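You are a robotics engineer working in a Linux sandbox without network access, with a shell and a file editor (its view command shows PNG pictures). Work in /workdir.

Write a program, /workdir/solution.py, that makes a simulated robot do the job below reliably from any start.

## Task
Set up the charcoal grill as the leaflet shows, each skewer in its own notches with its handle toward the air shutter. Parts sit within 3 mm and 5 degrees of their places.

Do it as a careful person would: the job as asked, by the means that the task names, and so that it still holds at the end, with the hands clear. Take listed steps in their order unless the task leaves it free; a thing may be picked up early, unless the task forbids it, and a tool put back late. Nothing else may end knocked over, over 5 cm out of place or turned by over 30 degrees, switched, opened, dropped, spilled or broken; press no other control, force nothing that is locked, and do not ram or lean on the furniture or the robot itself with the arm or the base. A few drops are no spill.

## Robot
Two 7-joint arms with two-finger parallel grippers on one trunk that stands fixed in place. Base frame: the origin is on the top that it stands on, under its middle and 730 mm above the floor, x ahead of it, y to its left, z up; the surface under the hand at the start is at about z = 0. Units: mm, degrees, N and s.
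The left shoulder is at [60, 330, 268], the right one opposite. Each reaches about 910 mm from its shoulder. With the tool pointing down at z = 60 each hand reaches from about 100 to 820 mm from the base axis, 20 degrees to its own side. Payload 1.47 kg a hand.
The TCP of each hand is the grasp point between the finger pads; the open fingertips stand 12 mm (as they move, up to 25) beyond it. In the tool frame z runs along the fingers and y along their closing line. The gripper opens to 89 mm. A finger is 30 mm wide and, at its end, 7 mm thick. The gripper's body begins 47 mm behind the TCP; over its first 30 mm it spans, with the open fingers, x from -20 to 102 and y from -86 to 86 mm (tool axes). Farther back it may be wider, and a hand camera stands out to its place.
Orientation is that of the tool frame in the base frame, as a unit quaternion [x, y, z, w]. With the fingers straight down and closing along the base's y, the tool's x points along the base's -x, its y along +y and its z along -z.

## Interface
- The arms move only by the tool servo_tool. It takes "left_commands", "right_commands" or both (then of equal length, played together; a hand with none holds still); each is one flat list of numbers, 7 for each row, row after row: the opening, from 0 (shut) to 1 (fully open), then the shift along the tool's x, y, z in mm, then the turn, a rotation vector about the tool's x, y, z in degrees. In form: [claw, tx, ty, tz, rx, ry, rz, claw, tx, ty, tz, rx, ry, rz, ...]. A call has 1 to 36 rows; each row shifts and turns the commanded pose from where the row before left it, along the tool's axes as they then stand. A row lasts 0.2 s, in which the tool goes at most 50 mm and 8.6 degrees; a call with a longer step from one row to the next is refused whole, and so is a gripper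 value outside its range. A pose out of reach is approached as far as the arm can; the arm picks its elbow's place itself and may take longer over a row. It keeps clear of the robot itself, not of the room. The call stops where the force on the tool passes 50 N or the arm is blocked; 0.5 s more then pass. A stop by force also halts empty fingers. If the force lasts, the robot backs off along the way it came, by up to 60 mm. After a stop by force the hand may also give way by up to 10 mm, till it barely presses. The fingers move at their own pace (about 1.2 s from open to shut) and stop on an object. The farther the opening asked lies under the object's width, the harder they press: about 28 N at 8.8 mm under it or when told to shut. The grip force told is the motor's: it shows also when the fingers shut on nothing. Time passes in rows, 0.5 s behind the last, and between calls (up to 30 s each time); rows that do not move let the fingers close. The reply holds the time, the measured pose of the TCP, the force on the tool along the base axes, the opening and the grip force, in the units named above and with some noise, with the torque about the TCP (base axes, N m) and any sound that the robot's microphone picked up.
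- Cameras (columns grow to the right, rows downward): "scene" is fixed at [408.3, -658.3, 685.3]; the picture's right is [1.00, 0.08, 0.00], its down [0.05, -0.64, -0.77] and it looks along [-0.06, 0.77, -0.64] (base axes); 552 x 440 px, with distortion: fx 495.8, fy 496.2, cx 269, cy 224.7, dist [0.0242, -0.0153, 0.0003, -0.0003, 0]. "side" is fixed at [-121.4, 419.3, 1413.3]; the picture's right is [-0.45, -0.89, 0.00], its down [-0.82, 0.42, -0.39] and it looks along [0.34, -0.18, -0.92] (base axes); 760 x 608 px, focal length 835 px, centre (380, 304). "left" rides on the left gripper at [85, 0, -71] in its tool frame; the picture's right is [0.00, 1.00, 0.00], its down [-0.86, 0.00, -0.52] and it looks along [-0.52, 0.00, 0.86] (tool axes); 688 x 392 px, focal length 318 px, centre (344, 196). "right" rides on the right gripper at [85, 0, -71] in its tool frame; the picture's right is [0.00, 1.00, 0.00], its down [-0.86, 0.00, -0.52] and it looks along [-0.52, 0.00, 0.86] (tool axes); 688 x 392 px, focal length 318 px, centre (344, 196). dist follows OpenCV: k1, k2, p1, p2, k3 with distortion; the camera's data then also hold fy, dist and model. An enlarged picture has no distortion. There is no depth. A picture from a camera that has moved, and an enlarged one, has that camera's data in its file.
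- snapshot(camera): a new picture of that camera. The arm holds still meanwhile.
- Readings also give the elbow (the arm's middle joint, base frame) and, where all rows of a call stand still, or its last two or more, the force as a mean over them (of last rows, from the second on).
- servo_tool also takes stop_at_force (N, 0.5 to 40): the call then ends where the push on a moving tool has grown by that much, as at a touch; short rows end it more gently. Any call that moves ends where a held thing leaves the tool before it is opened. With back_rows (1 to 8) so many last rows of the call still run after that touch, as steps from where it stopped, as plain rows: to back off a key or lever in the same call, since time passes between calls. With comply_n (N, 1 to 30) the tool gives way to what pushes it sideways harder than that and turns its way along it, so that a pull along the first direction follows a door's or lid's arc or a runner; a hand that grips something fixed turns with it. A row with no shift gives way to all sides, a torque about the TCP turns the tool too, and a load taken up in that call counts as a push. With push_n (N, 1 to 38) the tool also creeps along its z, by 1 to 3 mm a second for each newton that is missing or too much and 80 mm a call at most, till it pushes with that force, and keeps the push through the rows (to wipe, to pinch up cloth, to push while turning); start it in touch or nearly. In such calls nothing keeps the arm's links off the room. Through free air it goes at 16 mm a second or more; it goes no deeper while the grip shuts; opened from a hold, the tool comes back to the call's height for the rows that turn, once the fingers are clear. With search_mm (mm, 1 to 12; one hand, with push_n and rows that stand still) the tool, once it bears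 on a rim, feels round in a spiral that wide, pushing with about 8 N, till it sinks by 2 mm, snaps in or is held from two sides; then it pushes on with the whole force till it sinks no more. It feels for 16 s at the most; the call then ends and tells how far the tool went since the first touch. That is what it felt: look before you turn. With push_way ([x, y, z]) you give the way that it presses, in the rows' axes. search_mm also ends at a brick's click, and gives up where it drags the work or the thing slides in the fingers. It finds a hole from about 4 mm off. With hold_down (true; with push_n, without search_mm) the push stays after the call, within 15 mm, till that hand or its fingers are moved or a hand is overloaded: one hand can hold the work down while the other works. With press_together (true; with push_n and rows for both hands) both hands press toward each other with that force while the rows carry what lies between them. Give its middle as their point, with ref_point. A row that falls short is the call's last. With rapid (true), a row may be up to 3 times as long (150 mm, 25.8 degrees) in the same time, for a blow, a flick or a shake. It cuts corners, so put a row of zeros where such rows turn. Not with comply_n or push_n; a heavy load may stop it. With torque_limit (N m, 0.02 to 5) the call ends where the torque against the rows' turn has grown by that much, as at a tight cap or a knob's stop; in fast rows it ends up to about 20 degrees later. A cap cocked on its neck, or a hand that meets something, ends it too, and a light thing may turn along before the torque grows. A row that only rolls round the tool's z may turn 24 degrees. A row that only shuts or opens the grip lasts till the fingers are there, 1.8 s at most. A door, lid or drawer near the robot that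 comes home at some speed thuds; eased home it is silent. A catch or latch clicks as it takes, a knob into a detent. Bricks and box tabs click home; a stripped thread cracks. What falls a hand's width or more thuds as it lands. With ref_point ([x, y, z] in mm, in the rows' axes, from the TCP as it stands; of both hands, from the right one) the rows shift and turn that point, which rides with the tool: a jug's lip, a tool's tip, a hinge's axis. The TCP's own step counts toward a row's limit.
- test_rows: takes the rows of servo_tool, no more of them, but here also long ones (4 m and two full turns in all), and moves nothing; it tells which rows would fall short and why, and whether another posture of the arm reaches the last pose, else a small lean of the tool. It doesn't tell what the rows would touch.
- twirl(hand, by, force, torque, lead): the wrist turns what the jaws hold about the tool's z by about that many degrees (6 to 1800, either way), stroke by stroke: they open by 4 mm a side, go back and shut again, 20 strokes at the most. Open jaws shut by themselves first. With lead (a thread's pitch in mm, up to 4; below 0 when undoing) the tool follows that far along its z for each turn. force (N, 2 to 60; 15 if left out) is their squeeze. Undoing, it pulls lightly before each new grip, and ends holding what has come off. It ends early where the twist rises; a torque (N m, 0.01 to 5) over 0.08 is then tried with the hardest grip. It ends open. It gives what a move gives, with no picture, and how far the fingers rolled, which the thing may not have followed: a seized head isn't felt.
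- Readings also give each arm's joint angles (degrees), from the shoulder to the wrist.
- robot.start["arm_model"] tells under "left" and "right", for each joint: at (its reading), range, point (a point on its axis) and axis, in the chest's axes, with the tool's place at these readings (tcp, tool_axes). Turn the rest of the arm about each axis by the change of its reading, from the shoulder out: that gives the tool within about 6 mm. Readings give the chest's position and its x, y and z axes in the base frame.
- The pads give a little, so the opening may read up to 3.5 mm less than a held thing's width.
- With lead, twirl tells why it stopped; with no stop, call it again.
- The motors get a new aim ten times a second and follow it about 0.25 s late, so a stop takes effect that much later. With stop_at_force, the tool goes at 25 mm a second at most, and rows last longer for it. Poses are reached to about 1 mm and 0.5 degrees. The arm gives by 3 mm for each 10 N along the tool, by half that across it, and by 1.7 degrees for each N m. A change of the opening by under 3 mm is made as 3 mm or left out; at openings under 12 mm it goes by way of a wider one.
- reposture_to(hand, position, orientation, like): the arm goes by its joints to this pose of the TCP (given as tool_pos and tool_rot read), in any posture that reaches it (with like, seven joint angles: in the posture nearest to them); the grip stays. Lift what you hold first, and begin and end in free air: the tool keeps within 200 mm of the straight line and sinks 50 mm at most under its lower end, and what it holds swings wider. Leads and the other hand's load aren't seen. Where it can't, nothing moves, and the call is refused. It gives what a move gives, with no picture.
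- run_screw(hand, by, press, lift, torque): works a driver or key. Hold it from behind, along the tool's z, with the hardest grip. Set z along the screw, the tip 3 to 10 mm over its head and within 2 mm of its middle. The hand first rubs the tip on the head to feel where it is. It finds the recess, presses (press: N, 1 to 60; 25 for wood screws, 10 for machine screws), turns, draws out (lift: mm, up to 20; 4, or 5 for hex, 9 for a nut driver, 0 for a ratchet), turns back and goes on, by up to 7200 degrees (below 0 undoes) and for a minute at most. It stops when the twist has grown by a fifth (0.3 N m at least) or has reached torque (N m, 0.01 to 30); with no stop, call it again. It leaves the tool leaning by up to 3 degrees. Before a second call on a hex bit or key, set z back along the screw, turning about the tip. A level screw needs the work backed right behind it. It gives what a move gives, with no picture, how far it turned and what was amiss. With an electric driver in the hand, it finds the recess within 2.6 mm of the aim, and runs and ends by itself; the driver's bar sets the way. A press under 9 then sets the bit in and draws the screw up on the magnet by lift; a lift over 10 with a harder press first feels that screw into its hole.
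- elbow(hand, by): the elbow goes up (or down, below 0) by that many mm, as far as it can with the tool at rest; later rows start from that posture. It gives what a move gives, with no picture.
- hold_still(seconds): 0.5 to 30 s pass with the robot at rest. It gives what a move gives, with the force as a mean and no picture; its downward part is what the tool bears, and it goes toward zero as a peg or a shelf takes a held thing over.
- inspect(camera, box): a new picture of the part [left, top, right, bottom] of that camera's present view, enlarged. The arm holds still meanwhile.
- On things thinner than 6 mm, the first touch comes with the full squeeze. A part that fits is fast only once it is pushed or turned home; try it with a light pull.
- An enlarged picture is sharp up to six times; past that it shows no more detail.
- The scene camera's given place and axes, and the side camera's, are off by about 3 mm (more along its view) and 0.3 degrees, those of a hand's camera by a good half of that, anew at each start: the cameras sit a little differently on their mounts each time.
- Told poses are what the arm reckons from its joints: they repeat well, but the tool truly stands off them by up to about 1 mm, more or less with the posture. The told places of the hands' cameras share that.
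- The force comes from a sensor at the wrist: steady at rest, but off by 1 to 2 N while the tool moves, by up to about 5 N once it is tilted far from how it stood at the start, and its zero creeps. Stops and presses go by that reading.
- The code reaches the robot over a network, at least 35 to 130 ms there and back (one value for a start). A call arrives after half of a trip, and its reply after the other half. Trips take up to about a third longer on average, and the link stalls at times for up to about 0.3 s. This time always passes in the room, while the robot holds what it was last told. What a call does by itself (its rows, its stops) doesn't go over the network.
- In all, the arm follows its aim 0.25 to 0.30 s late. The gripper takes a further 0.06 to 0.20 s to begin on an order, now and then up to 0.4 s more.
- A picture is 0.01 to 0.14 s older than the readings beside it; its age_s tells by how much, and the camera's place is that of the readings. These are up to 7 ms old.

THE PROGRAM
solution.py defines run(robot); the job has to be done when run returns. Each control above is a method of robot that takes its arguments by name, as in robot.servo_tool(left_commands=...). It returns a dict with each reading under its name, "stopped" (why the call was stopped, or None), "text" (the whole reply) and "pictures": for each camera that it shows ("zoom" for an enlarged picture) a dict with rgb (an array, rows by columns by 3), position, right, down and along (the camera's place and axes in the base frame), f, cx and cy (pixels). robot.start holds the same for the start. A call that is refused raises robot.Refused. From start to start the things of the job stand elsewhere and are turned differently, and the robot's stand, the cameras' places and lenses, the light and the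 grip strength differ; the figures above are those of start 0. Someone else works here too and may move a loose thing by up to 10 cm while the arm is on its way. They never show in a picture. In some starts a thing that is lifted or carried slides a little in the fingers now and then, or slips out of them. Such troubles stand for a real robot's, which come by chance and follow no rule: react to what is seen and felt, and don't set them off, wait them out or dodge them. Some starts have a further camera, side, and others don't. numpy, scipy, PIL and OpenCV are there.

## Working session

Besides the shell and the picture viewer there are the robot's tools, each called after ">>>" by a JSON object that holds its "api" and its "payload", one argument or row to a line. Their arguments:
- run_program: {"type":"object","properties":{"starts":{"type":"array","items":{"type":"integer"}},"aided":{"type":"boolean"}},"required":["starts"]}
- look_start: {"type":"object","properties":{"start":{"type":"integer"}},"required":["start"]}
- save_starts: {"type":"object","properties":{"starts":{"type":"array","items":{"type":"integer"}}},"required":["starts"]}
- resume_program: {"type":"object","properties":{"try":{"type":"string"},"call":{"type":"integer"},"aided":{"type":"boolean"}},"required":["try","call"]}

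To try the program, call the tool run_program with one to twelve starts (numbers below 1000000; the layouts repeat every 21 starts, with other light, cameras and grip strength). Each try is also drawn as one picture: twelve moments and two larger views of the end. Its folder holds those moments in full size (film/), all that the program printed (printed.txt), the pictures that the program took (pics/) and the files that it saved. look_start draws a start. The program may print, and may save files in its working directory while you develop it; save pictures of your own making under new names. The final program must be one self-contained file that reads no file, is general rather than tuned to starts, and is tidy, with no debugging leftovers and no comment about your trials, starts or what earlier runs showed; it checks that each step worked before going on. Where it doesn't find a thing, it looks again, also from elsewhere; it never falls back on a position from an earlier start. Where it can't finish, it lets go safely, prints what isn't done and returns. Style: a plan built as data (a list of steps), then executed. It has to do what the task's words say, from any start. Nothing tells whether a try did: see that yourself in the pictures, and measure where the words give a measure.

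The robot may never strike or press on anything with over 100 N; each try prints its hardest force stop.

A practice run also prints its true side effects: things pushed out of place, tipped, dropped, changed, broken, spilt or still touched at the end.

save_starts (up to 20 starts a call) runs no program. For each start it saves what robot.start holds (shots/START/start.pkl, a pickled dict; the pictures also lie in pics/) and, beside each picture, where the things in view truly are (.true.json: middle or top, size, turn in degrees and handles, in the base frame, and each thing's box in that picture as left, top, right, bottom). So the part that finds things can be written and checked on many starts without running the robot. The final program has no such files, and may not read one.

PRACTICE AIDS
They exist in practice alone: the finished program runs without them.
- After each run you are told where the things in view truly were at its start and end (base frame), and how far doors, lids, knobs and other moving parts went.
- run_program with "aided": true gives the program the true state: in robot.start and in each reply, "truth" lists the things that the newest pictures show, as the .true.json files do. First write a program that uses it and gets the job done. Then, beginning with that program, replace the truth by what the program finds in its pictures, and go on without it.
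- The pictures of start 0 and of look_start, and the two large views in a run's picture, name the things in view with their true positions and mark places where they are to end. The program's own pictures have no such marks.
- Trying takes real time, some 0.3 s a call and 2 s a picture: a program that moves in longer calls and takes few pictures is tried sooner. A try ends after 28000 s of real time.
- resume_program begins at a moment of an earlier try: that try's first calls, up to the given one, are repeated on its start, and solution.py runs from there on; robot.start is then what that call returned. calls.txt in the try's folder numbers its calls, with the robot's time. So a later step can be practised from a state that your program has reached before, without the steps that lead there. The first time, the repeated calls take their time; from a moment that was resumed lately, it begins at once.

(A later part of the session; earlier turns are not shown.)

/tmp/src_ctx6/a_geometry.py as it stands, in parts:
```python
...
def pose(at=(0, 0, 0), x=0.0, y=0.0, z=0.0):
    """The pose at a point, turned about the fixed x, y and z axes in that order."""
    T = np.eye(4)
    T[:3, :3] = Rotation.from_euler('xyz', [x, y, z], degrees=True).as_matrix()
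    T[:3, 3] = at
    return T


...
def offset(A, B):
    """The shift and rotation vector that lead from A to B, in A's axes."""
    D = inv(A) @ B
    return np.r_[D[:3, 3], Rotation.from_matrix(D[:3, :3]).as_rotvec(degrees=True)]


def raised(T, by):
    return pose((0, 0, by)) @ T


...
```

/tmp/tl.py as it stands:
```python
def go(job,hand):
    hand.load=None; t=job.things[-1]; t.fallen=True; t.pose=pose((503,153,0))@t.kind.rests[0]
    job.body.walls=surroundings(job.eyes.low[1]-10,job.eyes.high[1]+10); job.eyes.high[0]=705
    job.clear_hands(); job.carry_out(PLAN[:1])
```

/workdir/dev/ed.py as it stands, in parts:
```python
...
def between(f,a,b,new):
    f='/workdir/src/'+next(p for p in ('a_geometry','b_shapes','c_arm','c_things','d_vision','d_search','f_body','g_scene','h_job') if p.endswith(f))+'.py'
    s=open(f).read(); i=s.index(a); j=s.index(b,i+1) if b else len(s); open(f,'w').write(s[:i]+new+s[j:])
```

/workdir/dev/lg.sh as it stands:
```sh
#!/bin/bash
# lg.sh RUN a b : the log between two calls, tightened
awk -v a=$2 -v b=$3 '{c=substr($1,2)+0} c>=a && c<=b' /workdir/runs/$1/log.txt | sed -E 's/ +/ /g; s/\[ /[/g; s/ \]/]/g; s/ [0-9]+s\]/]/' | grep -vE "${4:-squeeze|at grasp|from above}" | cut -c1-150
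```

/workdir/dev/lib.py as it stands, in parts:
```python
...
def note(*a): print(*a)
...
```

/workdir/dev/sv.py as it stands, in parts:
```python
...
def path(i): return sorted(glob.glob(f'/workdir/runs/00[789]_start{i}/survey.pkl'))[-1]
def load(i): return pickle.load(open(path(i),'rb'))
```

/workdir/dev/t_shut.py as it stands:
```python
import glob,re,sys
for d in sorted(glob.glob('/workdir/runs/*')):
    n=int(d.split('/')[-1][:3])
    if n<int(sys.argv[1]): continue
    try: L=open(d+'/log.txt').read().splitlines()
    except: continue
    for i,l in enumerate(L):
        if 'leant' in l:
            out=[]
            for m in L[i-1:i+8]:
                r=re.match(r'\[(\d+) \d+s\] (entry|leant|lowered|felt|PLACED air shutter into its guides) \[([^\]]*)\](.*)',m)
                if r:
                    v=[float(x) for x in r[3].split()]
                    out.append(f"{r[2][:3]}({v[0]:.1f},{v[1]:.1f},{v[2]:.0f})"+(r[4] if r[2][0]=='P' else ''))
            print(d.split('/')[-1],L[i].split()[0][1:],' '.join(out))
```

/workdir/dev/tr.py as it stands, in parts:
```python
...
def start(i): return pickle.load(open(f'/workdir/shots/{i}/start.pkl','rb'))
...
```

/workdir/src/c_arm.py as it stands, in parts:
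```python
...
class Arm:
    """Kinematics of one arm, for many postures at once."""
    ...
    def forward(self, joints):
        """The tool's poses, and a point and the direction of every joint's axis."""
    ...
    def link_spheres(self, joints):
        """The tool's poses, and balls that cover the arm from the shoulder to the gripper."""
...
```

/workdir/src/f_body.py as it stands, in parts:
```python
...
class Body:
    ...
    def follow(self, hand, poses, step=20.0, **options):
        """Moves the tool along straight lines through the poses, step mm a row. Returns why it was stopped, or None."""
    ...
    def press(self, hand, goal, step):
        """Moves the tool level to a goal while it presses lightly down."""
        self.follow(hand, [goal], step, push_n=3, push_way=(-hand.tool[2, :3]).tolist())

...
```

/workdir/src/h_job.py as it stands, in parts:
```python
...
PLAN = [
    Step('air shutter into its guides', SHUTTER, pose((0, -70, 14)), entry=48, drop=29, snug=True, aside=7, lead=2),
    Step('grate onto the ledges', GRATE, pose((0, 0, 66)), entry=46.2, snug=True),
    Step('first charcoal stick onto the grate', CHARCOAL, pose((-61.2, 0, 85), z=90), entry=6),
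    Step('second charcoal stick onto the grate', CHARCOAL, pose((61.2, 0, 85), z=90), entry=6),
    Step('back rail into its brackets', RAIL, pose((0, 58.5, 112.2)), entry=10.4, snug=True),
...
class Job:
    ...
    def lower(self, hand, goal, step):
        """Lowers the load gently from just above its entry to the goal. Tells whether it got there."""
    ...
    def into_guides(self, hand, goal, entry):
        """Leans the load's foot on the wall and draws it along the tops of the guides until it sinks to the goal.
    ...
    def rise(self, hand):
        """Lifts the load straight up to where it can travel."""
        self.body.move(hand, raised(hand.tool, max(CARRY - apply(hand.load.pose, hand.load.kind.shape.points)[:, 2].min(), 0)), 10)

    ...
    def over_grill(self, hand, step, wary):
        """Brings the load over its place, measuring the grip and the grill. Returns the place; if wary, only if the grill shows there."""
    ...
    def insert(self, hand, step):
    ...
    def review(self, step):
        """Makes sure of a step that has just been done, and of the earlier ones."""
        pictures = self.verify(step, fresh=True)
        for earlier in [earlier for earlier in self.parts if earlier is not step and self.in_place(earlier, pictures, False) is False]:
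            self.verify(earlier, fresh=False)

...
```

```bash
cd /workdir; sed -n 268,296p src/h_job.py; cat src/g_scene.py
```

```text
                self.body.set_fingers(hand, asked + 6)
            self.body.set_fingers(hand, asked)
            if hand.pinches(grasp, self.body.mean_squeeze(hand)):
                hand.load, hand.grasp = thing, grasp
                hand.grip = hand.taken = inv(grasp.tool @ nudge(offset(thing.pose @ grasp.tool, hand.tool) * [1, 0, 1, 0, 1, 0]))
                return
        raise Trouble(f'the fingers missed the {thing.name}')

    def see_load(self, hand, picture):
        """Measures how the thing sits in the fingers; they let it shift only in the plane of their pads."""
        thing, pads = hand.load, hand.tool @ pose((fingertip(hand.grasp.width) - 8) * Z)
        expected = hand.tool @ hand.taken

        def fitted(x, z, shift, turn):
            T = pads @ pose((x, 0, z)) @ inv(pads) @ expected
            return measure(thing.kind.shape, T, [picture], (shift, 0.3, shift, 0.3, turn, 0.3), self.eyes.others(thing), pads)

        T, sureness, _ = fitted(0, 0, 1.5, thing.kind.play)
        rival = max(fitted(x, z, 5, 7.5)[1] for x in (0, 13, -13) for z in (0, 13))
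        note('in hand', offset(inv(hand.taken), inv(T) @ hand.tool)[[0, 2, 4]], offset(hand.grasp.tool, inv(hand.taken))[[0, 2, 4]], sureness, rival, hand.force)  #D
        if rival > 1.6 * sureness + 0.03 or sureness < FAINT / 2:
            raise Trouble(f'the {thing.name} has slid in the fingers')
        if norm(offset(expected, T)[:3]) < 2.5:
            T = expected @ nudge(offset(expected, T) / 2)
        else:
            hand.taken = inv(hand.tool) @ T
        thing.pose, hand.grip = T, inv(hand.tool) @ T

    def hand_over(self, giver, step):


# ---------------------------------------------------------------- keeping track of the things

STATIONS = ((420, -60, 180), (420, 240, 180), (400, 530, 180), (240, 560, 0), (250, 130, 0))    # x, y to the own side, heading


class Eyes:
    """Finds the things with the hand cameras and keeps their poses up to date."""

    def __init__(self, body):
        self.body, self.things = body, body.things
        self.low = self.high = None     # the corners of the table
        self.random = np.random.default_rng(0)

    def others(self, thing):
        return [other for other in self.things if other.pose is not thing.pose]

    def picture(self, hand):
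        self.body.call('hold_still', seconds=0.7)
        picture = Picture(self.body.robot.snapshot(camera=hand.name)['pictures'][hand.name], hand.tool, hand.opening, hand.mount)
        if hand.table_colour is not None:
            picture.balance(hand.table_colour)
        keep(self, hand, picture)  #D
        return picture

    def overview(self, hand):
        """Pictures of the hand's side of the table from high above. The first ones also calibrate its camera."""
        self.body.park(self.body.other(hand))
        pictures = []
        for x, y, toward in STATIONS:
            spot = np.array([x, y * hand.side, 0.0])
            goals = [view(spot + z * Z + out * X, spot, toward + turn) for z in (520, 470) for out in (0, 70) for turn in (0, 30, -30)]
            if self.body.reach(hand, goals, np.arange(len(goals)) / 2):
                pictures.append(self.picture(hand))
        if hand.table_colour is None:
            hand.table_colour = table_colour(pictures)
            for picture in pictures:
                picture.balance(hand.table_colour)
            hand.mount = camera_mount(pictures)
            for picture in pictures:
                picture.mount = hand.mount
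        return pictures

    def measure_table(self, pictures):
        """Finds the table's edges, and with them the walls. The far edge is looked for on the right, clear of the leaflet."""
        right, left = table_ends(pictures)
        spot = np.array([NEAREST_WALL, right + 330, 0])
        for distance in (500, 560, 470):
            pictures = self.look(self.nearest_hand(spot), spot, distance)
            if back := pictures and table_back(pictures, spot[1]):
                break
        note('table', right, left, back)  #D
        back = back or NEAREST_WALL
        self.low, self.high = np.array([20, right + 10]), np.array([back - 60, left - 10])
        self.body.walls = surroundings(right, left, back)

    def on_table(self, point):
        """Whether a point is over the table and well clear of its ends."""
        return self.low[0] < point[0] and self.low[1] + 40 < point[1] < self.high[1] - 40

    def survey(self, wanted):
        """Finds all the things, given as (name, kind, the kind of thing that it may lie on)."""
        pictures = [picture for hand in self.body.hands for picture in self.overview(hand)]
        self.measure_table(pictures)
        unsure = []
        for name, kind, support in wanted:
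            found = find(kind, pictures, self.low, self.high, self.things, [thing for thing in self.things if thing.kind is support])
            sureness, T = found[0] if found else (0, pose((400, 0, -100)))
            self.things.append(Thing(name, kind, T))
            unsure += self.things[-1:] * (sureness < SURE)
            report(self.things[-1], sureness)  #D
        for thing in unsure:
            with suppress(Trouble):
                self.locate(thing)
        del self.body.keep_off[0]

    def look(self, hand, point, distance, besides=()):
        """Two pictures of a point, from directions unlike each other and those of the pictures besides."""
        self.body.park(self.body.other(hand))
        towards = np.repeat(range(0, 360, 30), 2)
        ways = np.array([(pose(z=toward) @ pose(y=-lean))[:3, 2] for toward, lean in zip(towards, itertools.cycle((15, 35)))])
        goals = [view(point + distance * way, point + 0.12 * distance * pose(z=toward)[:3, 0], toward) for way, toward in zip(ways, towards)]
        tall = [thing for thing in self.things if thing.kind.tall and norm(thing.middle - point) > 1]
        around, weights = point + 45 * np.array([X, -X, Y, -Y, 0 * Z]), (1, 1, 1, 1, 6)
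        hidden = np.array([sum(hidden_by(boxes, apply(inv(T), around), apply(inv(T), point + distance * way)) @ weights
                               for T, boxes in solids(tall)) for way in ways], float)
        pictures = []
        for _ in range(2):
            alike = sum(np.maximum(ways @ unit(picture.pose[:3, 3] - point) - 0.75, 0) for picture in [*besides, *pictures])
            if self.body.reach(hand, goals, hidden + 40 * alike + self.random.uniform(0, 1.5, len(goals))):
                pictures.append(self.picture(hand))
        return pictures

    def shift(self, thing, T):
        """Gives a thing its new pose; what lies in the grill goes with the grill."""
        for other in self.others(thing):
            if thing.kind is GRILL and other.seated:
                other.pose = T @ inv(thing.pose) @ other.pose
        thing.pose = T

    def check(self, thing, pictures, doubt=2.0):
        """Fits a thing about where it is thought to be. Returns its pose, the sureness and how much of it shows."""
        kind = thing.kind
        rest = min(kind.rests + kind.spills, key=lambda rest: norm(rest[2, :3] - thing.pose[2, :3]))
        tilts = wobble(kind, rest, thing.pose, self.others(thing) if thing.fallen and len(pictures) > 1 else ())
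        spread = (doubt, doubt, doubt / 2 if kind.grasps else 0.6, *tilts, doubt / 2)
        return measure(kind.shape, thing.pose, pictures, spread, self.others(thing), thing.pose @ inv(rest) @ pose(rest[2, 3] * Z))

    def aligned(self, pictures, thing):
        """The pictures rid of the arm's small errors, so that each shows the thing just where it is thought to be."""
        pictures = [copy.copy(picture) for picture in pictures]
        for picture in pictures:
            T, sureness, _ = measure(thing.kind.shape, thing.pose, [picture], (2, 2, 2, 0.4, 0.4, 0.4), self.others(thing), pose(thing.middle))
            if sureness > FAINT:
                picture.tool = thing.pose @ inv(T) @ picture.tool
        return pictures

    def sightings(self, thing, pictures, within):
        """Where the pictures may show a thing, up to so far from where it was, each pose after its sureness; the best first.

        A fallen thing is not readily believed to lie along the edges of others or to stand tilted, and never to lie in the wall."""
        kind, others, reach = thing.kind, self.others(thing), within + thing.kind.radius
        middle = thing.middle[:2]
        low, high = np.maximum(middle - reach, self.low), np.clip(self.high, middle + 60, middle + reach)
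        if thing.fallen:
            pictures = [picture.without(others) for picture in pictures]
        options = [self.check(thing, pictures)[1::-1]] if pictures else [(0, thing.pose)]
        if pictures and (high - low > 20).all():
            options += find(kind, pictures, low, high, others, others if kind.grasps else (), thing.fallen)
        return ranked((sureness * np.interp(kind.tilt(T), (15, 45), (1, 0.6)) * (apply(T, kind.shape.middle)[0] < self.high[0] + 56), T)
                      for sureness, T in options)

    def seek(self, thing, pictures, within, least):
        """How surely the pictures show a thing at best, and where. If that is sure enough, the thing is given this pose."""
        sureness, T = self.sightings(thing, pictures, within)[0]
        if sureness > least:
            self.shift(thing, T)
        report(replace(thing, pose=T), sureness)  #D
        return sureness, T

    def review(self, pictures):
        """Checks the things that the pictures show well, and finds again those that have been moved."""
        for thing in self.things:
            near = [picture for picture in pictures if picture.overlooks(thing.middle)]
            if near and not thing.seated and not self.body.holder(thing):
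                T, sureness, share = self.check(thing, near)
                if share > 0.6 and sureness > SURE:
                    self.shift(thing, T)
                elif share > 0.6 and sureness < 1.3 * FAINT:
                    self.seek(thing, near, 110, max(SURE, 2 * sureness))

    def nearest_hand(self, point):
        free = [hand for hand in self.body.hands if not hand.load]
        return min(free, key=lambda hand: abs(norm(point[:2] - hand.arm.shoulder[:2]) - 380))

    def locate(self, thing, enough=SURE):
        """Looks at a thing from near by. Until that is sure enough, it looks at the likely spots round about,
        all over the table, and along the wall behind it."""
        last, middle, glimpses, tried = thing.pose, thing.middle, [], []

        def shows():
            pictures = self.look(self.nearest_hand(thing.middle), thing.middle, 290)
            glimpses.append(self.seek(thing, pictures, 40, enough))
            if glimpses[-1][0] > enough:
                self.review(pictures)
            return glimpses[-1][0] > enough

        def shows_among(sightings, count):
            most = len(tried) + count
            for _, T in sightings:
                if len(tried) < most and all(norm(T[:3, 3] - point) > 50 for point in tried):
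                    tried.append(T[:3, 3])
                    self.shift(thing, T)
                    if shows():
                        return True
            return False

        def shows_round(point):
            self.shift(thing, pose(point - middle) @ last)
            sightings = self.sightings(thing, self.look(self.nearest_hand(point), point, 400), 220)
            return shows_among([sighting for sighting in sightings if sighting[0] > FAINT], 2)

        def shows_anywhere():
            pictures = [picture for hand in self.body.hands if not hand.load for picture in self.overview(hand)]
            self.review(pictures)
            return shows_among(self.sightings(thing, pictures, 2000), 3)

        if shows():
            return
        thing.fallen = bool(thing.kind.grasps)
        if shows_round(middle) or shows_anywhere() or shows_round(np.r_[self.high[0] + 15, middle[1:]]):
            return
        sureness, T = ranked(glimpses)[0]
        self.shift(thing, T if sureness > 1.3 * FAINT else last)
        if sureness <= 1.3 * FAINT:
            raise Lost(f'the {thing.name} is not to be seen')
```

```bash
cd /workdir; cat src/c_things.py; cat dev/res.py dev/rs.sh dev/build.py dev/hooks.py
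```

```text
# ---------------------------------------------------------------- the things of the job

def front_panel(x0, x1, z0, z1):
    """The edges of a label or an opening on the grill's front wall."""
    corners = np.array([(x0, -67.8, z0), (x1, -67.8, z0), (x1, -67.8, z1), (x0, -67.8, z1)])
    return np.vstack([edge(corners[i - 1], corners[i], (-Y, out)) for i, out in enumerate((-X, -Z, X, Z))])


def grill_shape():
    walls = mirrored(box(135, (49.4, 67.5), (14, 112.2), 1.5), 'y') + mirrored(box((116.8, 135), 52, (14, 112.2), 1.5), 'x')
    ledges = mirrored(box((102.7, 119), 52, (35, 66), 1.5), 'x')
    brackets = [b for x, y in (((108, 126), (51, 55.1)), ((108, 126), (62, 66.1)), ((126, 131.5), (51, 66.1)))
                for b in mirrored(box(x, y, (112.2, 122.6), 1), 'xy')]
    guides = mirrored(box((23.8, 37.1), (-76.2, -72.5), (14, 62), 1), 'x') + mirrored(box((32.8, 37.1), (-72.5, -67.5), (14, 62), 1), 'x')
    return Shape(('clay', walls + ledges + [box(119, 52, (14, 35))]), ('umber', [box(150, (-90, 82), (3, 14), 1.5)]),
                 ('steel', brackets + guides), ('iron', [], front_panel(-21, 21, 37.8, 59.2)),
                 ('white', [], front_panel(58, 118, 41.3, 92.3), front_panel(-118, -58, 41.3, 92.3)))


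def grate_shape():
    slits = [edge(np.array([x + 2.6 * side, y0, 6]), np.array([x + 2.6 * side, y1, 6]), (Z, -side * X), spacing=15)
             for x in np.linspace(-106.8, 106.8, 20) for side in (1, -1) for y0, y1 in ((-40, -22), (-10, 10), (22, 40))
             if abs(x) > 10]
    return Shape(('iron', [box(114.8, 47.4, (0, 6), 0.8), box(7, 8, (6, 32), 1)] + mirrored(box(109, (16, 20), (6, 11), 0.8), 'y')),
                 ('iron', [], *slits))


def rail_shape():
    notch = ((6.4, 24), (2.6, 20), (2.6, 16), (-2.6, 16), (-2.6, 20), (-6.4, 24))
    corners = [(-125, 0), (125, 0), (125, 24), *((at + x, z) for at in (65, 0, -65) for x, z in notch), (-125, 24)]
    teeth = mirrored(box((5, 60), 3, (16, 24), 0.4), 'x') + mirrored(box((70, 125), 3, (16, 24), 0.4), 'x')
    return Shape(('steel', teeth + [box(125, 3, (0, 16), 0.4)], prism(corners, (-3, 3), 0.4)))


def charcoal_shape():
    turns = np.radians(np.arange(22.5, 360, 45))
    return Shape(('coal', [box(13, 42, 13, 9)], prism(14.07 * np.c_[np.cos(turns), np.sin(turns)], (-42.2, 42.2), 3)),
                 bulk=[box(8, 40.5, 8)])


def skewer_shape(food, middles, radius, half_length, *between):
    pieces = [box(radius, (y - half_length, y + half_length), radius, min(radius, half_length) - 0.3) for y in middles]
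    return Shape((food, pieces), ('bamboo', [box(1.7, (-100, 72), 1.7, 0.6)]), *between, bulk=[box(6, 40, 6)])


def leaflet_shape():
    """The leaflet's board; only its lower part is looked for."""
    foot, rise = 210 * X, 180 * Y
    edges = edge(-foot, foot, (Z, -Y)), edge(foot, foot + rise, (Z, X)), edge(-foot, rise - foot, (Z, -X))
    return Shape(('white', [box(210, (0, 180), (-3, 0))], *edges), bulk=[box(209.5, (1, 300), (-58, -0.5))])


def slotted_shape(length, height, floor, lands):
    width = lands[-1][1]
    return Shape(('wood', [box(length, y, (floor, height), 0.8) for y in lands] + [box(length, width, (0, floor), 0.8)]),
                 bulk=[box(length - 1, width - 1, (-30, 1))])


@dataclass(eq=False)
class Grasp:
    tool: np.ndarray                # the tool's pose in the thing's frame
    width: float                    # of the thing between the fingers
    cost: float
    soft: bool = False              # it must be held lightly
    successors: tuple = ()          # the grasps by which the other hand has to take it over
    deep: bool = False              # the fingers feel their way down to the ground before they shut

    @property
    def opening(self):
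        return min(self.width + 11, FULL_OPENING) if self.width else 0.0


def grasps(tips, closings, width, cost=0.0, rolls=(0,), tilts=(0, 15, -15, 30, -30), axis=0.0, **more):
    """Grasps from above with the fingertips at a point.

    They are tilted about the closing line without reaching deeper, and rolled about a level axis at the given height."""
    return [Grasp(frame((*tips[:2], axis), np.cross(Z, closing), closing, -Z) @ pose(x=roll)
                  @ pose((axis - tips[2] - 14 * math.sin(math.radians(abs(tilt)))) * Z, y=tilt) @ pose(-fingertip(width) * Z),
                  width, cost + (tilt / 25) ** 2, **more)
            for closing in closings for roll in rolls for tilt in tilts]


def when_lying(rest, holds):
    """Grasps that were laid out over a thing lying as rest, in the thing's own frame."""
    return [replace(grasp, tool=inv(rest) @ grasp.tool) for grasp in holds]


def pinches(point, turn, thickness):
    """Grasps by the faces at a point of a flat thing's rim, which is on top once the thing is turned so far about y."""
    holds = grasps((0, 0, -12), [Y, -Y], thickness, ASIDE, tilts=(0, 25, -25)) + grasps((0, 0, -6), [Y, -Y], thickness, ASIDE + 6, tilts=(0,))
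    return when_lying(pose(y=turn) @ inv(pose(point)), holds)


@dataclass(eq=False)
class Kind:
    shape: Shape
    rests: tuple = (AS_IS,)         # how it may lie on a flat surface
    twins: tuple = (AS_IS,)         # poses in which it looks and works the same
    wobble: tuple = (0.1, 0.1)      # likely tilt about x and y of that surface, degrees
    levels: tuple = ()              # heights at which other things may lie on it
    grasps: tuple = ()
    spills: tuple = ()              # how else it may lie after a fall
    round: bool = False             # it looks the same however it has rolled about y
    play: float = 2.0               # how far it is likely to turn between the fingers, degrees

    @property
    def sides(self):
        return self.rests[:1] + self.spills

    @cached_property
    def leans(self):
        """How it may stand against something, steeply tilted from its flattest side."""
        leans, side = [], self.sides[-1]
        for axis, way in itertools.product((0,) if self.round else (0, 1), (1, -1)):
            length = np.ptp(apply(side, self.shape.points)[:, 1 - axis])
            for tilt in np.arange(38, 91 if self.round else 160, np.clip(1100 / length, 12, 20)):
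                T = pose((0, 0, 0), *np.roll((way * tilt, 0), axis)) @ side
                if all(norm(T[2, :3] - (U @ twin)[2, :3]) > 0.15 for U in (*self.sides, *leans) for twin in self.twins):
                    leans.append(self.grounded(T))
        return leans

    def tilt(self, T):
        """By how many degrees a pose is off lying on the nearest side."""
        return math.degrees(math.acos(min(max(T[2, :3] @ (side @ twin)[2, :3] for side in self.sides for twin in self.twins), 1)))

    def grounded(self, T):
        """The pose, turned as T, in which the thing touches the ground and has its middle over the origin."""
        return pose(-np.r_[apply(T, self.shape.middle)[:2], apply(T, self.shape.points)[:, 2].min()]) @ T

    @property
    def tall(self):
        return np.ptp(self.shape.points, axis=0).min() > 45

    @property
    def radius(self):
        return norm(self.shape.points, axis=1).max()


@dataclass(eq=False)
class Thing:
    name: str
    kind: Kind
    pose: np.ndarray                # where it was last seen
    seated: bool = False            # it has been put into the grill
    fallen: bool = False            # it may lie on any side, and on anything

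    @property
    def middle(self):
        return apply(self.pose, self.kind.shape.middle)


def solids(things):
    """The things as obstacles and screens."""
    return [(thing.pose, thing.kind.shape.cores) for thing in things]


def skewer_kind(shape, holds):
    return Kind(shape, tuple(pose((0, 0, 13), x=tilt) for tilt in (0, 10, -10)), wobble=(3, 0.01), grasps=holds, round=True)


def stick_grasps():
    """A firm skewer is held by its bare stick: best by the handle, with the camera over the food."""
    holds = grasps((0, -82, -6), [X], 3.4) + grasps((0, -92, -6), [X], 3.4, 2)
    for y in (-85, -66, 64):
        holds += grasps((0, y, -6), [X, -X], 3.4, ASIDE) + grasps((0, y, -4), [X, -X], 3.4, ASIDE + 2, (25, -25))
    return holds


def soft_grasps():
    """Soft meat is crushed wherever the skewer is pinched hard, so two balls are held with about 1 N."""
    return [g for y in (-15, 15) for z, cost, rolls in ((-7, 0, [0]), (-6, ASIDE, [12, -12]), (-3, ASIDE + 2, [22, -22]))
            for g in grasps((0, y, z), [X, -X], 25, cost, rolls, soft=True)]


def charcoal_grasps():
    """A stick is held round its middle. Beside a wall it is taken aslant or by its ends."""
    holds = grasps((0, 0, -5), [X, -X], 26) + grasps((0, 0, -3), [X, -X], 27, ASIDE, (15, -15, 25, -25, 38, -38))
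    for x, (z, cost) in itertools.product((0, 6, -6), ((-5, 5), (2, 8))):
        holds += grasps((x, 0, z), [Y, -Y], 84, ASIDE + cost)
    return holds


def shutter_kind():
    """The shutter is held by its side edges: best from behind and so high up that its foot can enter the guides.

    One that lies on its back is taken by its knob and passed to the other hand."""
    knob_down, knob_up = pose((0, 44, 1.4), x=72.8), pose((0, -46, 1.5), x=-90)
    behind = tuple(Grasp(frame(corner, -Y, -X, -Z) @ pose(y=lean) @ pose((15.5, 0, -fingertip(64))), 64, ((lean - 44) / 7) ** 2)
                   for lean, corner in ((42, (0, -3, 68)), (50, (0, -5.5, 66)), (58, (0, -9, 65))))
    holds = [*behind, *when_lying(knob_up, grasps((0, 35, 12), [X, -X], 14, tilts=(0,), successors=behind)),
             *when_lying(knob_up, grasps((0, 35, 10), [X, -X], 14, ASIDE) + grasps((0, 35.4, 10), [Y, -Y], 18, ASIDE))]
    for y, z, cost, rolls in ((-36, 10, 0, [0]), (-15, 5, 0, [0]), (5, 3.5, 0, [0]), (22, 3, 2, [0]), (-25, 11, 3, [10, -10])):
        holds += when_lying(knob_down, grasps((0, y, z), [X, -X], 64, ASIDE + cost, rolls, axis=21))
    for x, z, turn in ((24, 92, 0), (-24, 92, 0), (0, 0, 180), (-32, 40, 90), (32, 40, -90)):
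        holds += pinches((x, 0, z), turn, 3)
    return Kind(Shape(('polished', [box(32, 1.5, (0, 92), 0.4)]), ('meat', [box(7, (-24, -1.5), (72.4, 90.4), 1.5)])),
                (knob_down,), wobble=(1, 1), grasps=holds, spills=(knob_up,), play=0.5)


def rail_kind():
    """A rail is held by its faces. One that lies flat is taken by its edges and passed to the other hand."""
    flat = pose((0, -12, 3), x=-90)
    holds = [g for x in (0, 30, -30) for g in grasps((x, 0, 12), [Y, -Y], 6, abs(x) / 20)]
    for way in (1, -1):
        successors = tuple(grasps((-45 * way, 0, 10), [way * Y], 6, tilts=(0, -15)))
        holds += when_lying(flat, grasps((42 * way, 0, 3.5), [-way * Y], 24, tilts=(0,), successors=successors, deep=True))
    for x in (0, 30, -30, 85, -85):
        holds += when_lying(flat, grasps((x, 0, 3.5), [Y, -Y], 24, ASIDE + abs(x) / 10, tilts=(0,), deep=True))
    for x, (z, turn) in itertools.product((30, -30, 100, -100), ((24, 0), (0, 180))):
        holds += pinches((x, 0, z), turn, 6)
    return Kind(rail_shape(), twins=BOTH_WAYS, wobble=(0.5, 0.2), grasps=holds, spills=(flat,))


ASIDE = 20      # the cost of a grasp that serves only to lay a thing out in the open
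BOTH_WAYS = (AS_IS, HALF_TURN)
GRILL = Kind(grill_shape())
LEAFLET = Kind(leaflet_shape(), (pose((0, 0, 5), x=60),))
HOLDER = Kind(slotted_shape(125, 17, 8, ((-45, -27.6), (-20.4, 20.4), (27.6, 45))), twins=BOTH_WAYS, levels=(8.5,))
STAND = Kind(slotted_shape(40, 40, 10, ((-35, -2.3), (2.3, 35))), twins=BOTH_WAYS)
PLATE = Kind(Shape(('white', [box(105, 70, (0, 9), 2)]), bulk=[box(102, 67, (-30, 1))]), twins=BOTH_WAYS, levels=(8.5,))
SHUTTER = shutter_kind()
GRATE = Kind(grate_shape(), twins=BOTH_WAYS, wobble=(0.5, 0.3),
             grasps=grasps((0, 0, 13), [X, -X], 14) + grasps((0, 0, 15), [Y, -Y], 16, cost=0.5))
CHARCOAL = Kind(charcoal_shape(), (pose((0, 0, 13)),), BOTH_WAYS, (1, 0.01), grasps=charcoal_grasps(), round=True)
RAIL = rail_kind()
LEEK = ('leek', mirrored(box(11, (10.5, 24.5), 7, 6.5), 'y'), np.zeros((0, 13)))
CHICKEN = skewer_kind(skewer_shape('chicken', (-35.2, 0, 35.2), 13.1, 10.6, LEEK), stick_grasps())
PEPPER = skewer_kind(skewer_shape('pepper', (-33.8, -11.3, 11.3, 33.8), 13, 11.5), stick_grasps())
MEATBALL = skewer_kind(skewer_shape('meat', (-30.2, 0, 30.2), 12.3, 14.2), soft_grasps())
"""res.py RUN CALL TAIL : dev solution that restores the state kept at CALL and runs go(job) of TAIL"""
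import sys,pickle,base64,subprocess,re
run,call,tail=sys.argv[1],int(sys.argv[2]),sys.argv[3]
f=open(f'/workdir/runs/{run}/kept.pkl','rb'); K=[]
while True:
    try: K.append(pickle.load(f))
    except EOFError: break
e=[k for k in K if k['call']<=call][-1]; print('call',e['call'])
st=pickle.load(open(f"/workdir/shots/{int(run.split('start')[1])%21}/start.pkl",'rb'))
e['arm_model']=st['arm_model']; e['cal']={k['hand']:(k['mount'],k['table']) for k in K if k['table'] is not None}
blob=base64.b64encode(pickle.dumps(e)).decode()
open('/tmp/tail.py','w').write(f'''
import base64
E=pickle.loads(base64.b64decode("{blob}"))
def _run(robot):
    class R:
        start={{**robot.hold_still(seconds=0.5),'arm_model':E['arm_model']}}
        def __getattr__(s,n): return getattr(robot,n)
    job=Job(R()); b=job.body; KIND={{n:k for n,k,*_ in SCENE}}; STATE['calls']=E['call']+1; STATE['base']=E['call']
    job.things+=[Thing(t[0],KIND[t[0]],*t[1:]) for t in E['things']]
    job.eyes.low,job.eyes.high=E.get('bounds',(np.array([20,-500]),np.array([730,790]))); b.keep_off=[LOW_AIR]; b.walls=surroundings(job.eyes.low[1]-10,job.eyes.high[1]+10,{717 if int(run.split("start")[1])%21 in (7,9) else 767})
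    for h in b.hands:
        h.mount,h.table_colour=E['cal'][h.name]
        if h.name==E['hand'] and E['load'] is not None:
            h.load=job.things[E['load']]; h.grip=h.taken=inv(h.tool)@h.load.pose; h.asked=0
            h.grasp=min(h.load.kind.grasps,key=lambda g:norm(offset(inv(g.tool),h.grip)))
    go(job,next(h for h in b.hands if h.name==E['hand']))
'''+open(tail).read())
subprocess.run(['python3','/workdir/dev/build.py','/tmp/tail.py'])
#!/bin/bash
# rs.sh RUN CALL 'FALLEN dict' UPTO
(echo "FALLEN=$3; UPTO=$4"; cat /workdir/dev/tl.py) > /tmp/tl2.py; python3 /workdir/dev/res.py $1 $2 /tmp/tl2.py
import sys,re
parts=['a_geometry','b_shapes','c_arm','c_things','d_vision','d_search','f_body','g_scene','h_job']
s=''.join(open(f'/workdir/src/{p}.py').read() for p in parts)
if 'final' in sys.argv:
    s=''.join(l for l in s.splitlines(True) if not l.rstrip().endswith('#D'))
else:
    s+=open('/workdir/dev/hooks.py').read()
    for a in sys.argv[1:]: s+='\n'+open(a).read()
compile(s,'solution.py','exec'); open('/workdir/solution.py','w').write(s); print(len(s.splitlines()),'lines')


import pickle, time, traceback, sys
np.set_printoptions(precision=2, suppress=True, linewidth=220)
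DEBUG = None
LOG = open('log.txt', 'w'); KEPT = []; STATE = dict(clock=0, truth={}, calls=0, cpu=time.process_time())
def note(*a):
    print(f"[{STATE['calls']} {STATE['clock']:.0f}s]", *[round(float(x), 2) if isinstance(x, (float, np.floating)) else x for x in a], file=LOG, flush=True)
def trace(body, control, arguments, reply):
    STATE['clock'] = reply['clock']; STATE['calls'] += 1
    if reply['stopped'] and 'stop_at_force' not in arguments: note('STOPPED', control, reply['stopped'])
    with open('replies.txt', 'a') as f: print(STATE['calls'], control, {k: (len(v) // 7, np.round(v[:7], 2).tolist()) if 'commands' in k else v for k, v in arguments.items() if k not in ('like', 'position', 'orientation')}, reply['text'].replace('\n', ' | '), file=f)
def keep(eyes, hand, picture):
    STATE['calls'] += 1
    with open('kept.pkl', 'ab') as f:
        pickle.dump(dict(call=STATE['calls'], hand=hand.name, tool=picture.tool, opening=hand.opening, mount=hand.mount, table=hand.table_colour, joints=[h.joints for h in eyes.body.hands],
                         load=hand.load and eyes.things.index(hand.load), bounds=(eyes.low,eyes.high), walls=eyes.body.walls, things=[(t.name, t.pose, t.seated) for t in eyes.things]), f)
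def landed(hand, before, goal, stopped, options):
    with open('landed.pkl', 'ab') as f: pickle.dump((STATE['calls'], hand.name, before, goal, hand.tool, stopped, options), f)
def report(thing, sureness):
    note('seen', thing.name, thing.pose[:3, 3].round(1), round(heading(thing.pose[:, 0]), 1), 'up', thing.pose[2, :3], sureness)
_run = run
def run(robot):
    try: _run(robot)
    except Exception:
        print(traceback.format_exc()[-700:]); note(traceback.format_exc())
    note('cpu', time.process_time() - STATE['cpu'])
```

```bash
cd /workdir; cat > /tmp/e.py <<'EOF'
import sys; sys.path.insert(0,'/workdir/dev'); from ed import *
between('job','    def into_guides(','    def rise(','''    def into_guides(self, hand, goal, entry):
        """Leans the load's foot on the wall and draws it along the tops of the guides until it sinks to the goal.

        Tells whether it is then held from the side, as it is only between the guides."""
        body, tool, across = self.body, goal @ inv(hand.grip), goal[:3, 0]
        body.follow(hand, [raised(tool, entry)], 1.2, stop_at_force=4)
        note('leant', offset(raised(goal, entry), hand.load.pose), hand.force, hand.moment)  #D
        for aside in (0, 1, 2, 0.5, -1, -2, -3):
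            aim = pose(aside * across) @ tool
            if aside:
                body.press(hand, raised(aim, hand.tool[2, 3] - aim[2, 3]), 0.4)
                note('drawn', offset(goal, hand.load.pose), hand.force, hand.moment)  #D
            body.follow(hand, [raised(aim, -1.5)], 1.2, stop_at_force=4)
            note('lowered', offset(goal, hand.load.pose), hand.force, hand.moment)  #D
            if hand.tool[2, 3] < aim[2, 3] + 2.5:
                held = body.follow(hand, [pose(4 * across) @ hand.tool], 0.4, stop_at_force=3)
                note('tried', held, offset(goal, hand.load.pose), hand.force, hand.moment)  #D
                body.follow(hand, [aim])
                return bool(held)
        return False

''')
EOF
python3 /tmp/e.py; cat dev/ed.py; grep -n "def into_guides" -A 24 src/h_job.py; python3 dev/build.py; cat > /tmp/t.py <<'EOF'
import sys,pickle; sys.path.insert(0,'/workdir/dev')
from lib import *
st=pickle.load(open('/workdir/shots/0/start.pkl','rb'))
for n in ('left','right'):
    a=Arm(st['arm_model'][n],np.array(st['chest position']))
    for q0 in (0,60,105):
        q=np.array([q0,-20,0,120,0,80,0.])
        T,p,ax=a.forward(q); print(n,a.sense,q0,ax[0,1],a.link_spheres(q)[1][0,0],p[0,1], T[0,:3,3])
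EOF
dev/py /tmp/t.py; cat dev/t_meet.py | head -50
```

```text
def sub(f,a,b,n=1):
    f='/workdir/'+('src/'+next(p for p in ('a_geometry','b_shapes','c_arm','c_things','d_vision','d_search','f_body','g_scene','h_job') if p.endswith(f))+'.py' if '/' not in f else f)
    s=open(f).read(); assert a in s,(f,a); open(f,'w').write(s.replace(a,b,n))
def between(f,a,b,new):
    f='/workdir/src/'+next(p for p in ('a_geometry','b_shapes','c_arm','c_things','d_vision','d_search','f_body','g_scene','h_job') if p.endswith(f))+'.py'
    s=open(f).read(); i=s.index(a); j=s.index(b,i+1) if b else len(s); open(f,'w').write(s[:i]+new+s[j:])
347:    def into_guides(self, hand, goal, entry):
348-        """Leans the load's foot on the wall and draws it along the tops of the guides until it sinks to the goal.
349-
350-        Tells whether it is then held from the side, as it is only between the guides."""
351-        body, tool, across = self.body, goal @ inv(hand.grip), goal[:3, 0]
352-        body.follow(hand, [raised(tool, entry)], 1.2, stop_at_force=4)
353-        note('leant', offset(raised(goal, entry), hand.load.pose), hand.force, hand.moment)  #D
354-        for aside in (0, 1, 2, 0.5, -1, -2, -3):
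355-            aim = pose(aside * across) @ tool
356-            if aside:
357-                body.press(hand, raised(aim, hand.tool[2, 3] - aim[2, 3]), 0.4)
358-                note('drawn', offset(goal, hand.load.pose), hand.force, hand.moment)  #D
359-            body.follow(hand, [raised(aim, -1.5)], 1.2, stop_at_force=4)
360-            note('lowered', offset(goal, hand.load.pose), hand.force, hand.moment)  #D
361-            if hand.tool[2, 3] < aim[2, 3] + 2.5:
362-                held = body.follow(hand, [pose(4 * across) @ hand.tool], 0.4, stop_at_force=3)
363-                note('tried', held, offset(goal, hand.load.pose), hand.force, hand.moment)  #D
364-                body.follow(hand, [aim])
365-                return bool(held)
366-        return False
367-
368-    def rise(self, hand):
369-        """Lifts the load straight up to where it can travel."""
370-        self.body.move(hand, raised(hand.tool, max(CARRY - apply(hand.load.pose, hand.load.kind.shape.points)[:, 2].min(), 0)), 10)
371-
2125 lines
left -1.0 0 [0. 1. 0.] [ 60. 250. 268.] [ 60. 330. 268.] [435.85 329.94 331.39]
left -1.0 60 [0.87 0.5  0.  ] [ -9.28 290.   268.  ] [ 60. 330. 268.] [247.87   4.48 331.39]
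left -1.0 105 [ 0.97 -0.26  0.  ] [-17.27 350.71 268.  ] [ 60. 330. 268.] [-37.33 -33.03 331.39]
right 1.0 0 [-0.  1.  0.] [  59.99 -250.    268.  ] [  60. -330.  268.] [ 435.89 -329.96  331.41]
right 1.0 60 [-0.87  0.5   0.  ] [  -9.28 -290.    268.  ] [  60. -330.  268.] [247.92  -4.45 331.41]
right 1.0 105 [-0.97 -0.26  0.  ] [ -17.27 -350.71  268.  ] [  60. -330.  268.] [-37.32  33.08 331.41]
from lib import *
import glob,re
class Fake:
    class Refused(Exception): pass
    def __init__(s,d): s.start=d
d=pickle.load(open('shots/0/start.pkl','rb')); b=Body(Fake(d))
def parse(l,n): return np.array(eval(re.search(n+r'_joint angles: (\[[^\]]*\])',l)[1]))
rows=[]
for f in sorted(glob.glob('runs/0[345]*/replies.txt')):
    if int(f[5:8])<30: continue
    for l in open(f):
        if 'servo_tool' not in l[:20]: continue
        m=re.search(r'(left|right) hand out of reach.*?\(row \d+: ([^;)]*)',l)
        n='left' if 'left_commands' in l[:45] else 'right'
        if not m and np.random.rand()>.25: continue
        h=b.hands[n=='right']; o=b.other(h); q,oq=parse(l,n),parse(l,o.name)
        T,balls,sz=h.arm.link_spheres(q); P,r=hand_points(40); P=apply(T,P); _,ob,_=o.arm.link_spheres(oq)
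        g=[clearance([o.arm.column],P,r,200.)[0],clearance([o.arm.column],balls,sz,200.)[0],ball_gaps(P[:,::5],10,ob[0],sz)[0],ball_gaps(balls,sz,ob[0],sz)[0],
           clearance([h.arm.column],P,r,200.)[0],clearance([TRUNK],P,r,200.)[0],clearance([TRUNK],balls,sz,200.)[0]]
        rows.append((f.split('/')[1],l.split()[0],n,m[2] if m else '',np.round(g),T[0][:3,3].round(),q.round()))
for r in rows:
    if r[3]: print(*r)
ok=[r for r in rows if not r[3]]
for k in range(7):
    print(k,[(int(r[4][k]),r[0][4:]+':'+r[1]) for r in sorted(ok,key=lambda r:r[4][k])[:6]])
```

```bash
cd /workdir; dev/lg.sh 050_start106 95 135; sed -n 108,122p runs/050_start106/calls.txt | cut -c1-150; cat dev/tl.py; python3 dev/t_shut.py 40 | tail -40
```

```text
[103] in hand [-0.15 -0.41 -0.03] [0.39 -0.2 0.06] 0.11 0.11 [1.2 -0.9 -2.1]
[108] in hand [-0.31 -0.63 0.04] [0.39 -0.2 0.06] 0.23 0.33 [1.3 -0.7 -1.9]
[108] grill [-0.59 0.37 -0.03 0.01 -0. -0.17] 0.26
[111] in hand [-0.29 -0.6 0.07] [0.39 -0.2 0.06] 0.2 0.24 [1.3 -0.6 -1.8]
[111] grill [-0.49 0.02 -0.04 -0.01 0. 0.13] 0.26
[116] entry [0.89 0.37 -0.25 -0.21 -0.37 -0.23] [1.5 -0.7 -1.9] [0.06 0.22 -0.06]
[117] leant [0.01 -1.21 0.62 -0.18 -0.15 0.46] [0.3 -0.3 -1.6] [0.04 0.19 -0.07]
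[118] lowered [-0.84 0.8 -1.01 0.13 0.08 -0.25] [-1.7 -0.3 -0.7] [0.03 0.23 -0.17]
[135] PLACED air shutter into its guides [0.08 -0.19 -0.16 0.68 0.04 -0.42] 0.21 1.0
108 208.2 s snapshot
109 212.8 s servo_tool
110 214.1 s hold_still
111 214.2 s snapshot
112 215.5 s servo_tool
113 216.3 s servo_tool
114 217.2 s servo_tool
115 218.0 s servo_tool
116 218.8 s servo_tool
117 219.7 s servo_tool
118 224.5 s servo_tool
119 225.7 s servo_tool
120 227.4 s servo_tool
121 228.6 s servo_tool
122 231.5 s reposture_to
def go(job,hand):
    hand.load=None
    for step in PLAN:
        for t in job.things:
            if t.seated and t.kind is step.kind and step not in job.parts and t not in job.parts.values() and norm(apply(job.grill.pose@step.place,t.kind.shape.middle)-t.middle)<12: job.parts[step]=t
    for i,at in FALLEN.items():
        t=job.things[i]; t.fallen=True
        if at: t.pose=pose(at)@t.kind.rests[0]
    globals().update(TRIES=6); job.clear_hands(); job.carry_out(PLAN[:UPTO]); print([s.name for s in PLAN[:UPTO] if s not in job.parts])
041_start26 339 ent(-0.3,-0.1,0) lea(0.3,-0.1,0) low(-0.0,0.5,-2) PLA(0.1,-0.4,-0) 0.31 1.0
042_start27 192 ent(-0.0,0.2,-0) lea(-0.6,-1.0,0) low(0.2,0.3,-2) PLA(0.0,-0.8,0) 0.14 1.0
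042_start28 179 ent(0.1,0.7,-0) lea(0.4,-0.9,0) low(-0.4,0.8,3) low(-0.4,0.4,-0) PLA(-0.0,-1.2,-0) 0.16 1.0
042_start29 148 ent(-0.2,0.5,1) lea(-0.1,-1.3,0) low(-0.1,0.0,-1) PLA(0.1,-2.7,-0) 0.34 1.0
042_start30 242 ent(-0.4,-0.1,-0) lea(0.5,-1.4,1) low(0.8,0.2,17) low(0.5,0.4,-2) PLA(0.0,-1.4,-0) 0.17 1.0
050_start106 117 ent(0.9,0.4,-0) lea(0.0,-1.2,1) low(-0.8,0.8,-1) PLA(0.1,-0.2,-0) 0.21 1.0
050_start107 147 ent(0.0,0.2,-0) lea(-0.1,-0.6,-0) low(-0.2,0.1,-2) PLA(-0.1,0.5,-0) 0.22 1.0
050_start133 117 ent(-1.2,-0.6,1) lea(1.1,-0.1,-1) low(0.9,0.7,-1) PLA(-0.1,-0.2,-0) 0.23 1.0
050_start135 138 ent(-0.5,0.3,0) lea(0.7,-1.0,-0) low(0.4,-0.1,-2) PLA(0.3,-0.7,-0) 0.13 1.0
051_start108 155 ent(-0.0,0.1,-0) lea(0.1,-0.0,0) low(0.1,-0.0,18) low(-0.0,-0.0,18) fel(-0.1,1.4,-3) PLA(-0.1,-0.9,-0) 0.17 1.0
051_start109 103 ent(0.0,0.2,0) lea(0.2,-1.7,-1) low(-0.2,0.4,-2) PLA(-0.1,0.2,0) 0.2 1.0
051_start110 112 ent(-0.7,-0.1,-0) lea(0.4,-1.3,-1) low(0.2,-0.2,-1) PLA(-0.3,0.4,-0) 0.21 1.0
051_start111 199 ent(-1.1,-0.9,-1) lea(-0.5,-0.7,-1) low(-0.9,-0.4,21) low(-0.9,-0.3,21) fel(-0.7,-0.6,-5) PLA(-0.2,-0.6,0) 0.16 1.0
051_start113 165 ent(-0.1,-0.4,0) lea(-0.5,-1.4,0) low(0.0,-0.0,-2) PLA(-0.5,-0.6,-0) 0.23 1.0
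051_start115 231 ent(0.9,-0.0,-0) lea(-0.9,-0.7,1) low(-0.1,0.7,-2) PLA(0.3,0.0,-0) 0.05 0.22
051_start116 160 ent(1.9,0.3,1) lea(1.1,-0.1,1) low(0.1,0.6,9) low(0.6,0.5,9) fel(-0.5,-1.2,-6) PLA(0.0,-0.3,-0) 0.12 1.0
051_start117 332 ent(0.1,-0.9,-0) lea(-0.4,1.0,1) low(-0.7,1.3,20) low(-0.6,1.4,20) fel(0.6,-7.0,-10)
051_start117 365 ent(0.1,0.1,0) lea(0.3,0.1,-0) low(-0.4,-0.5,-2) PLA(-0.5,3.5,1) 0.02 0.35
```

```bash
cd /workdir; cat > /tmp/tg.py <<'EOF'
def go(job,hand):
    step=PLAN[0]
    for d in [(0,0),(1.5,0),(-1.5,0),(2.5,0),(-2.5,0),(0,-8.5),(0,0)]:
        try:
            goal=job.over_grill(hand,step,False)
            note('=====',d)
            r=job.lower(hand,goal@pose((*d,0)),step)
            note('RESULT',d,r,offset(goal,hand.load.pose)); print(d,r,offset(goal,hand.load.pose))
            job.rise(hand)
        except Trouble as t:
            print(d,'trouble',t); note('TROUBLE',t)
            if not hand.load: return
            job.rise(hand)
    job.insert(hand,step); job.review(step)
EOF
python3 dev/res.py 050_start106 111 /tmp/tg.py
```

```text
2156 lines
call 111
```

>>> {"api": "resume_program", "payload": {
  "try": "050_start106",
  "call": 111,
  "aided": true
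}}

```text
start 106: the program ran to its end; ended at 263 s after 44 calls; force stops 0; side effects: grill shutter is still touched; picture: runs/052_start106/film.png
truly, at the start (base frame, mm): clay table grill middle [324.0, 239.0, 62.0], turned -97.0 degrees; iron fire grate middle [82.0, 538.0, 16.0], turned 112.0 degrees; air shutter middle [544.0, 183.0, 4.0], turned 26.0 degrees; notched rail middle [342.0, 572.0, 20.0], turned -97.0 degrees; charcoal stick middle [349.0, -217.0, 13.0], turned -86.0 degrees; notched rail middle [390.0, 566.0, 20.0], turned -97.0 degrees; charcoal stick middle [442.0, -72.0, 13.0], turned 157.0 degrees; chicken skewer middle [191.0, -92.0, 21.0], turned -106.0 degrees; pepper skewer middle [187.0, -230.0, 17.0], turned 23.0 degrees; meatball skewer middle [205.0, 1.0, 21.0], turned -116.0 degrees; shutter stand middle [445.0, 15.0, 20.0], turned -90.0 degrees; leaflet middle [606.0, 492.0, 133.0], turned -88.0 degrees; skewer plate middle [204.0, -95.0, 5.0], turned -106.0 degrees; rail holder middle [366.0, 569.0, 9.0], turned -97.0 degrees
truly, at the end (base frame, mm): clay table grill middle [324.0, 239.0, 62.0], turned -97.0 degrees; iron fire grate middle [82.0, 538.0, 16.0], turned 112.0 degrees; air shutter middle [239.0, 249.0, 204.0], turned -97.0 degrees; notched rail middle [342.0, 572.0, 20.0], turned -97.0 degrees; charcoal stick middle [349.0, -217.0, 13.0], turned -86.0 degrees; notched rail middle [390.0, 566.0, 20.0], turned -97.0 degrees; charcoal stick middle [442.0, -72.0, 13.0], turned 157.0 degrees; chicken skewer middle [191.0, -92.0, 21.0], turned -106.0 degrees; pepper skewer middle [187.0, -230.0, 17.0], turned 23.0 degrees; meatball skewer middle [205.0, 1.0, 21.0], turned -116.0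 degrees; shutter stand middle [445.0, 15.0, 20.0], turned -90.0 degrees; rail holder middle [366.0, 569.0, 9.0], turned -97.0 degrees; skewer plate middle [204.0, -95.0, 5.0], turned -106.0 degrees
(0, 0) True [ 0.15  1.77  0.12  1.   -0.04 -0.14]
(1.5, 0) trouble the air shutter has slid in the fingers
(-1.5, 0) trouble the air shutter has slid in the fingers
(2.5, 0) trouble the air shutter has slid in the fingers
(-2.5, 0) trouble the air shutter has slid in the fingers
(0, -8.5) trouble the air shutter has slid in the fingers
(0, 0) trouble the air shutter has slid in the fingers
in run
    try: _run(robot)
         ~~~~^^^^^^^
  File "solution.py", line 2142, in _run
    go(job,next(h for h in b.hands if h.name==E['hand']))
    ~~^^^^^^^^^^^^^^^^^^^^^^^^^^^^^^^^^^^^^^^^^^^^^^^^^^^
  File "solution.py", line 2156, in go
    job.insert(hand,step); job.review(step)
    ~~~~~~~~~~^^^^^^^^^^^
  File "solution.py", line 1949, in insert
    goal = self.over_grill(hand, step, wary=first)
  File "solution.py", line 1937, in over_grill
    self.see_load(hand, pictures[-1])
    ~~~~~~~~~~~~~^^^^^^^^^^^^^^^^^^^^
  File "solution.py", line 1834, in see_load
    raise Trouble(f'the {thing.name} has slid in the fingers')
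<run_path>.Trouble: the air shutter has slid in the fingers
```

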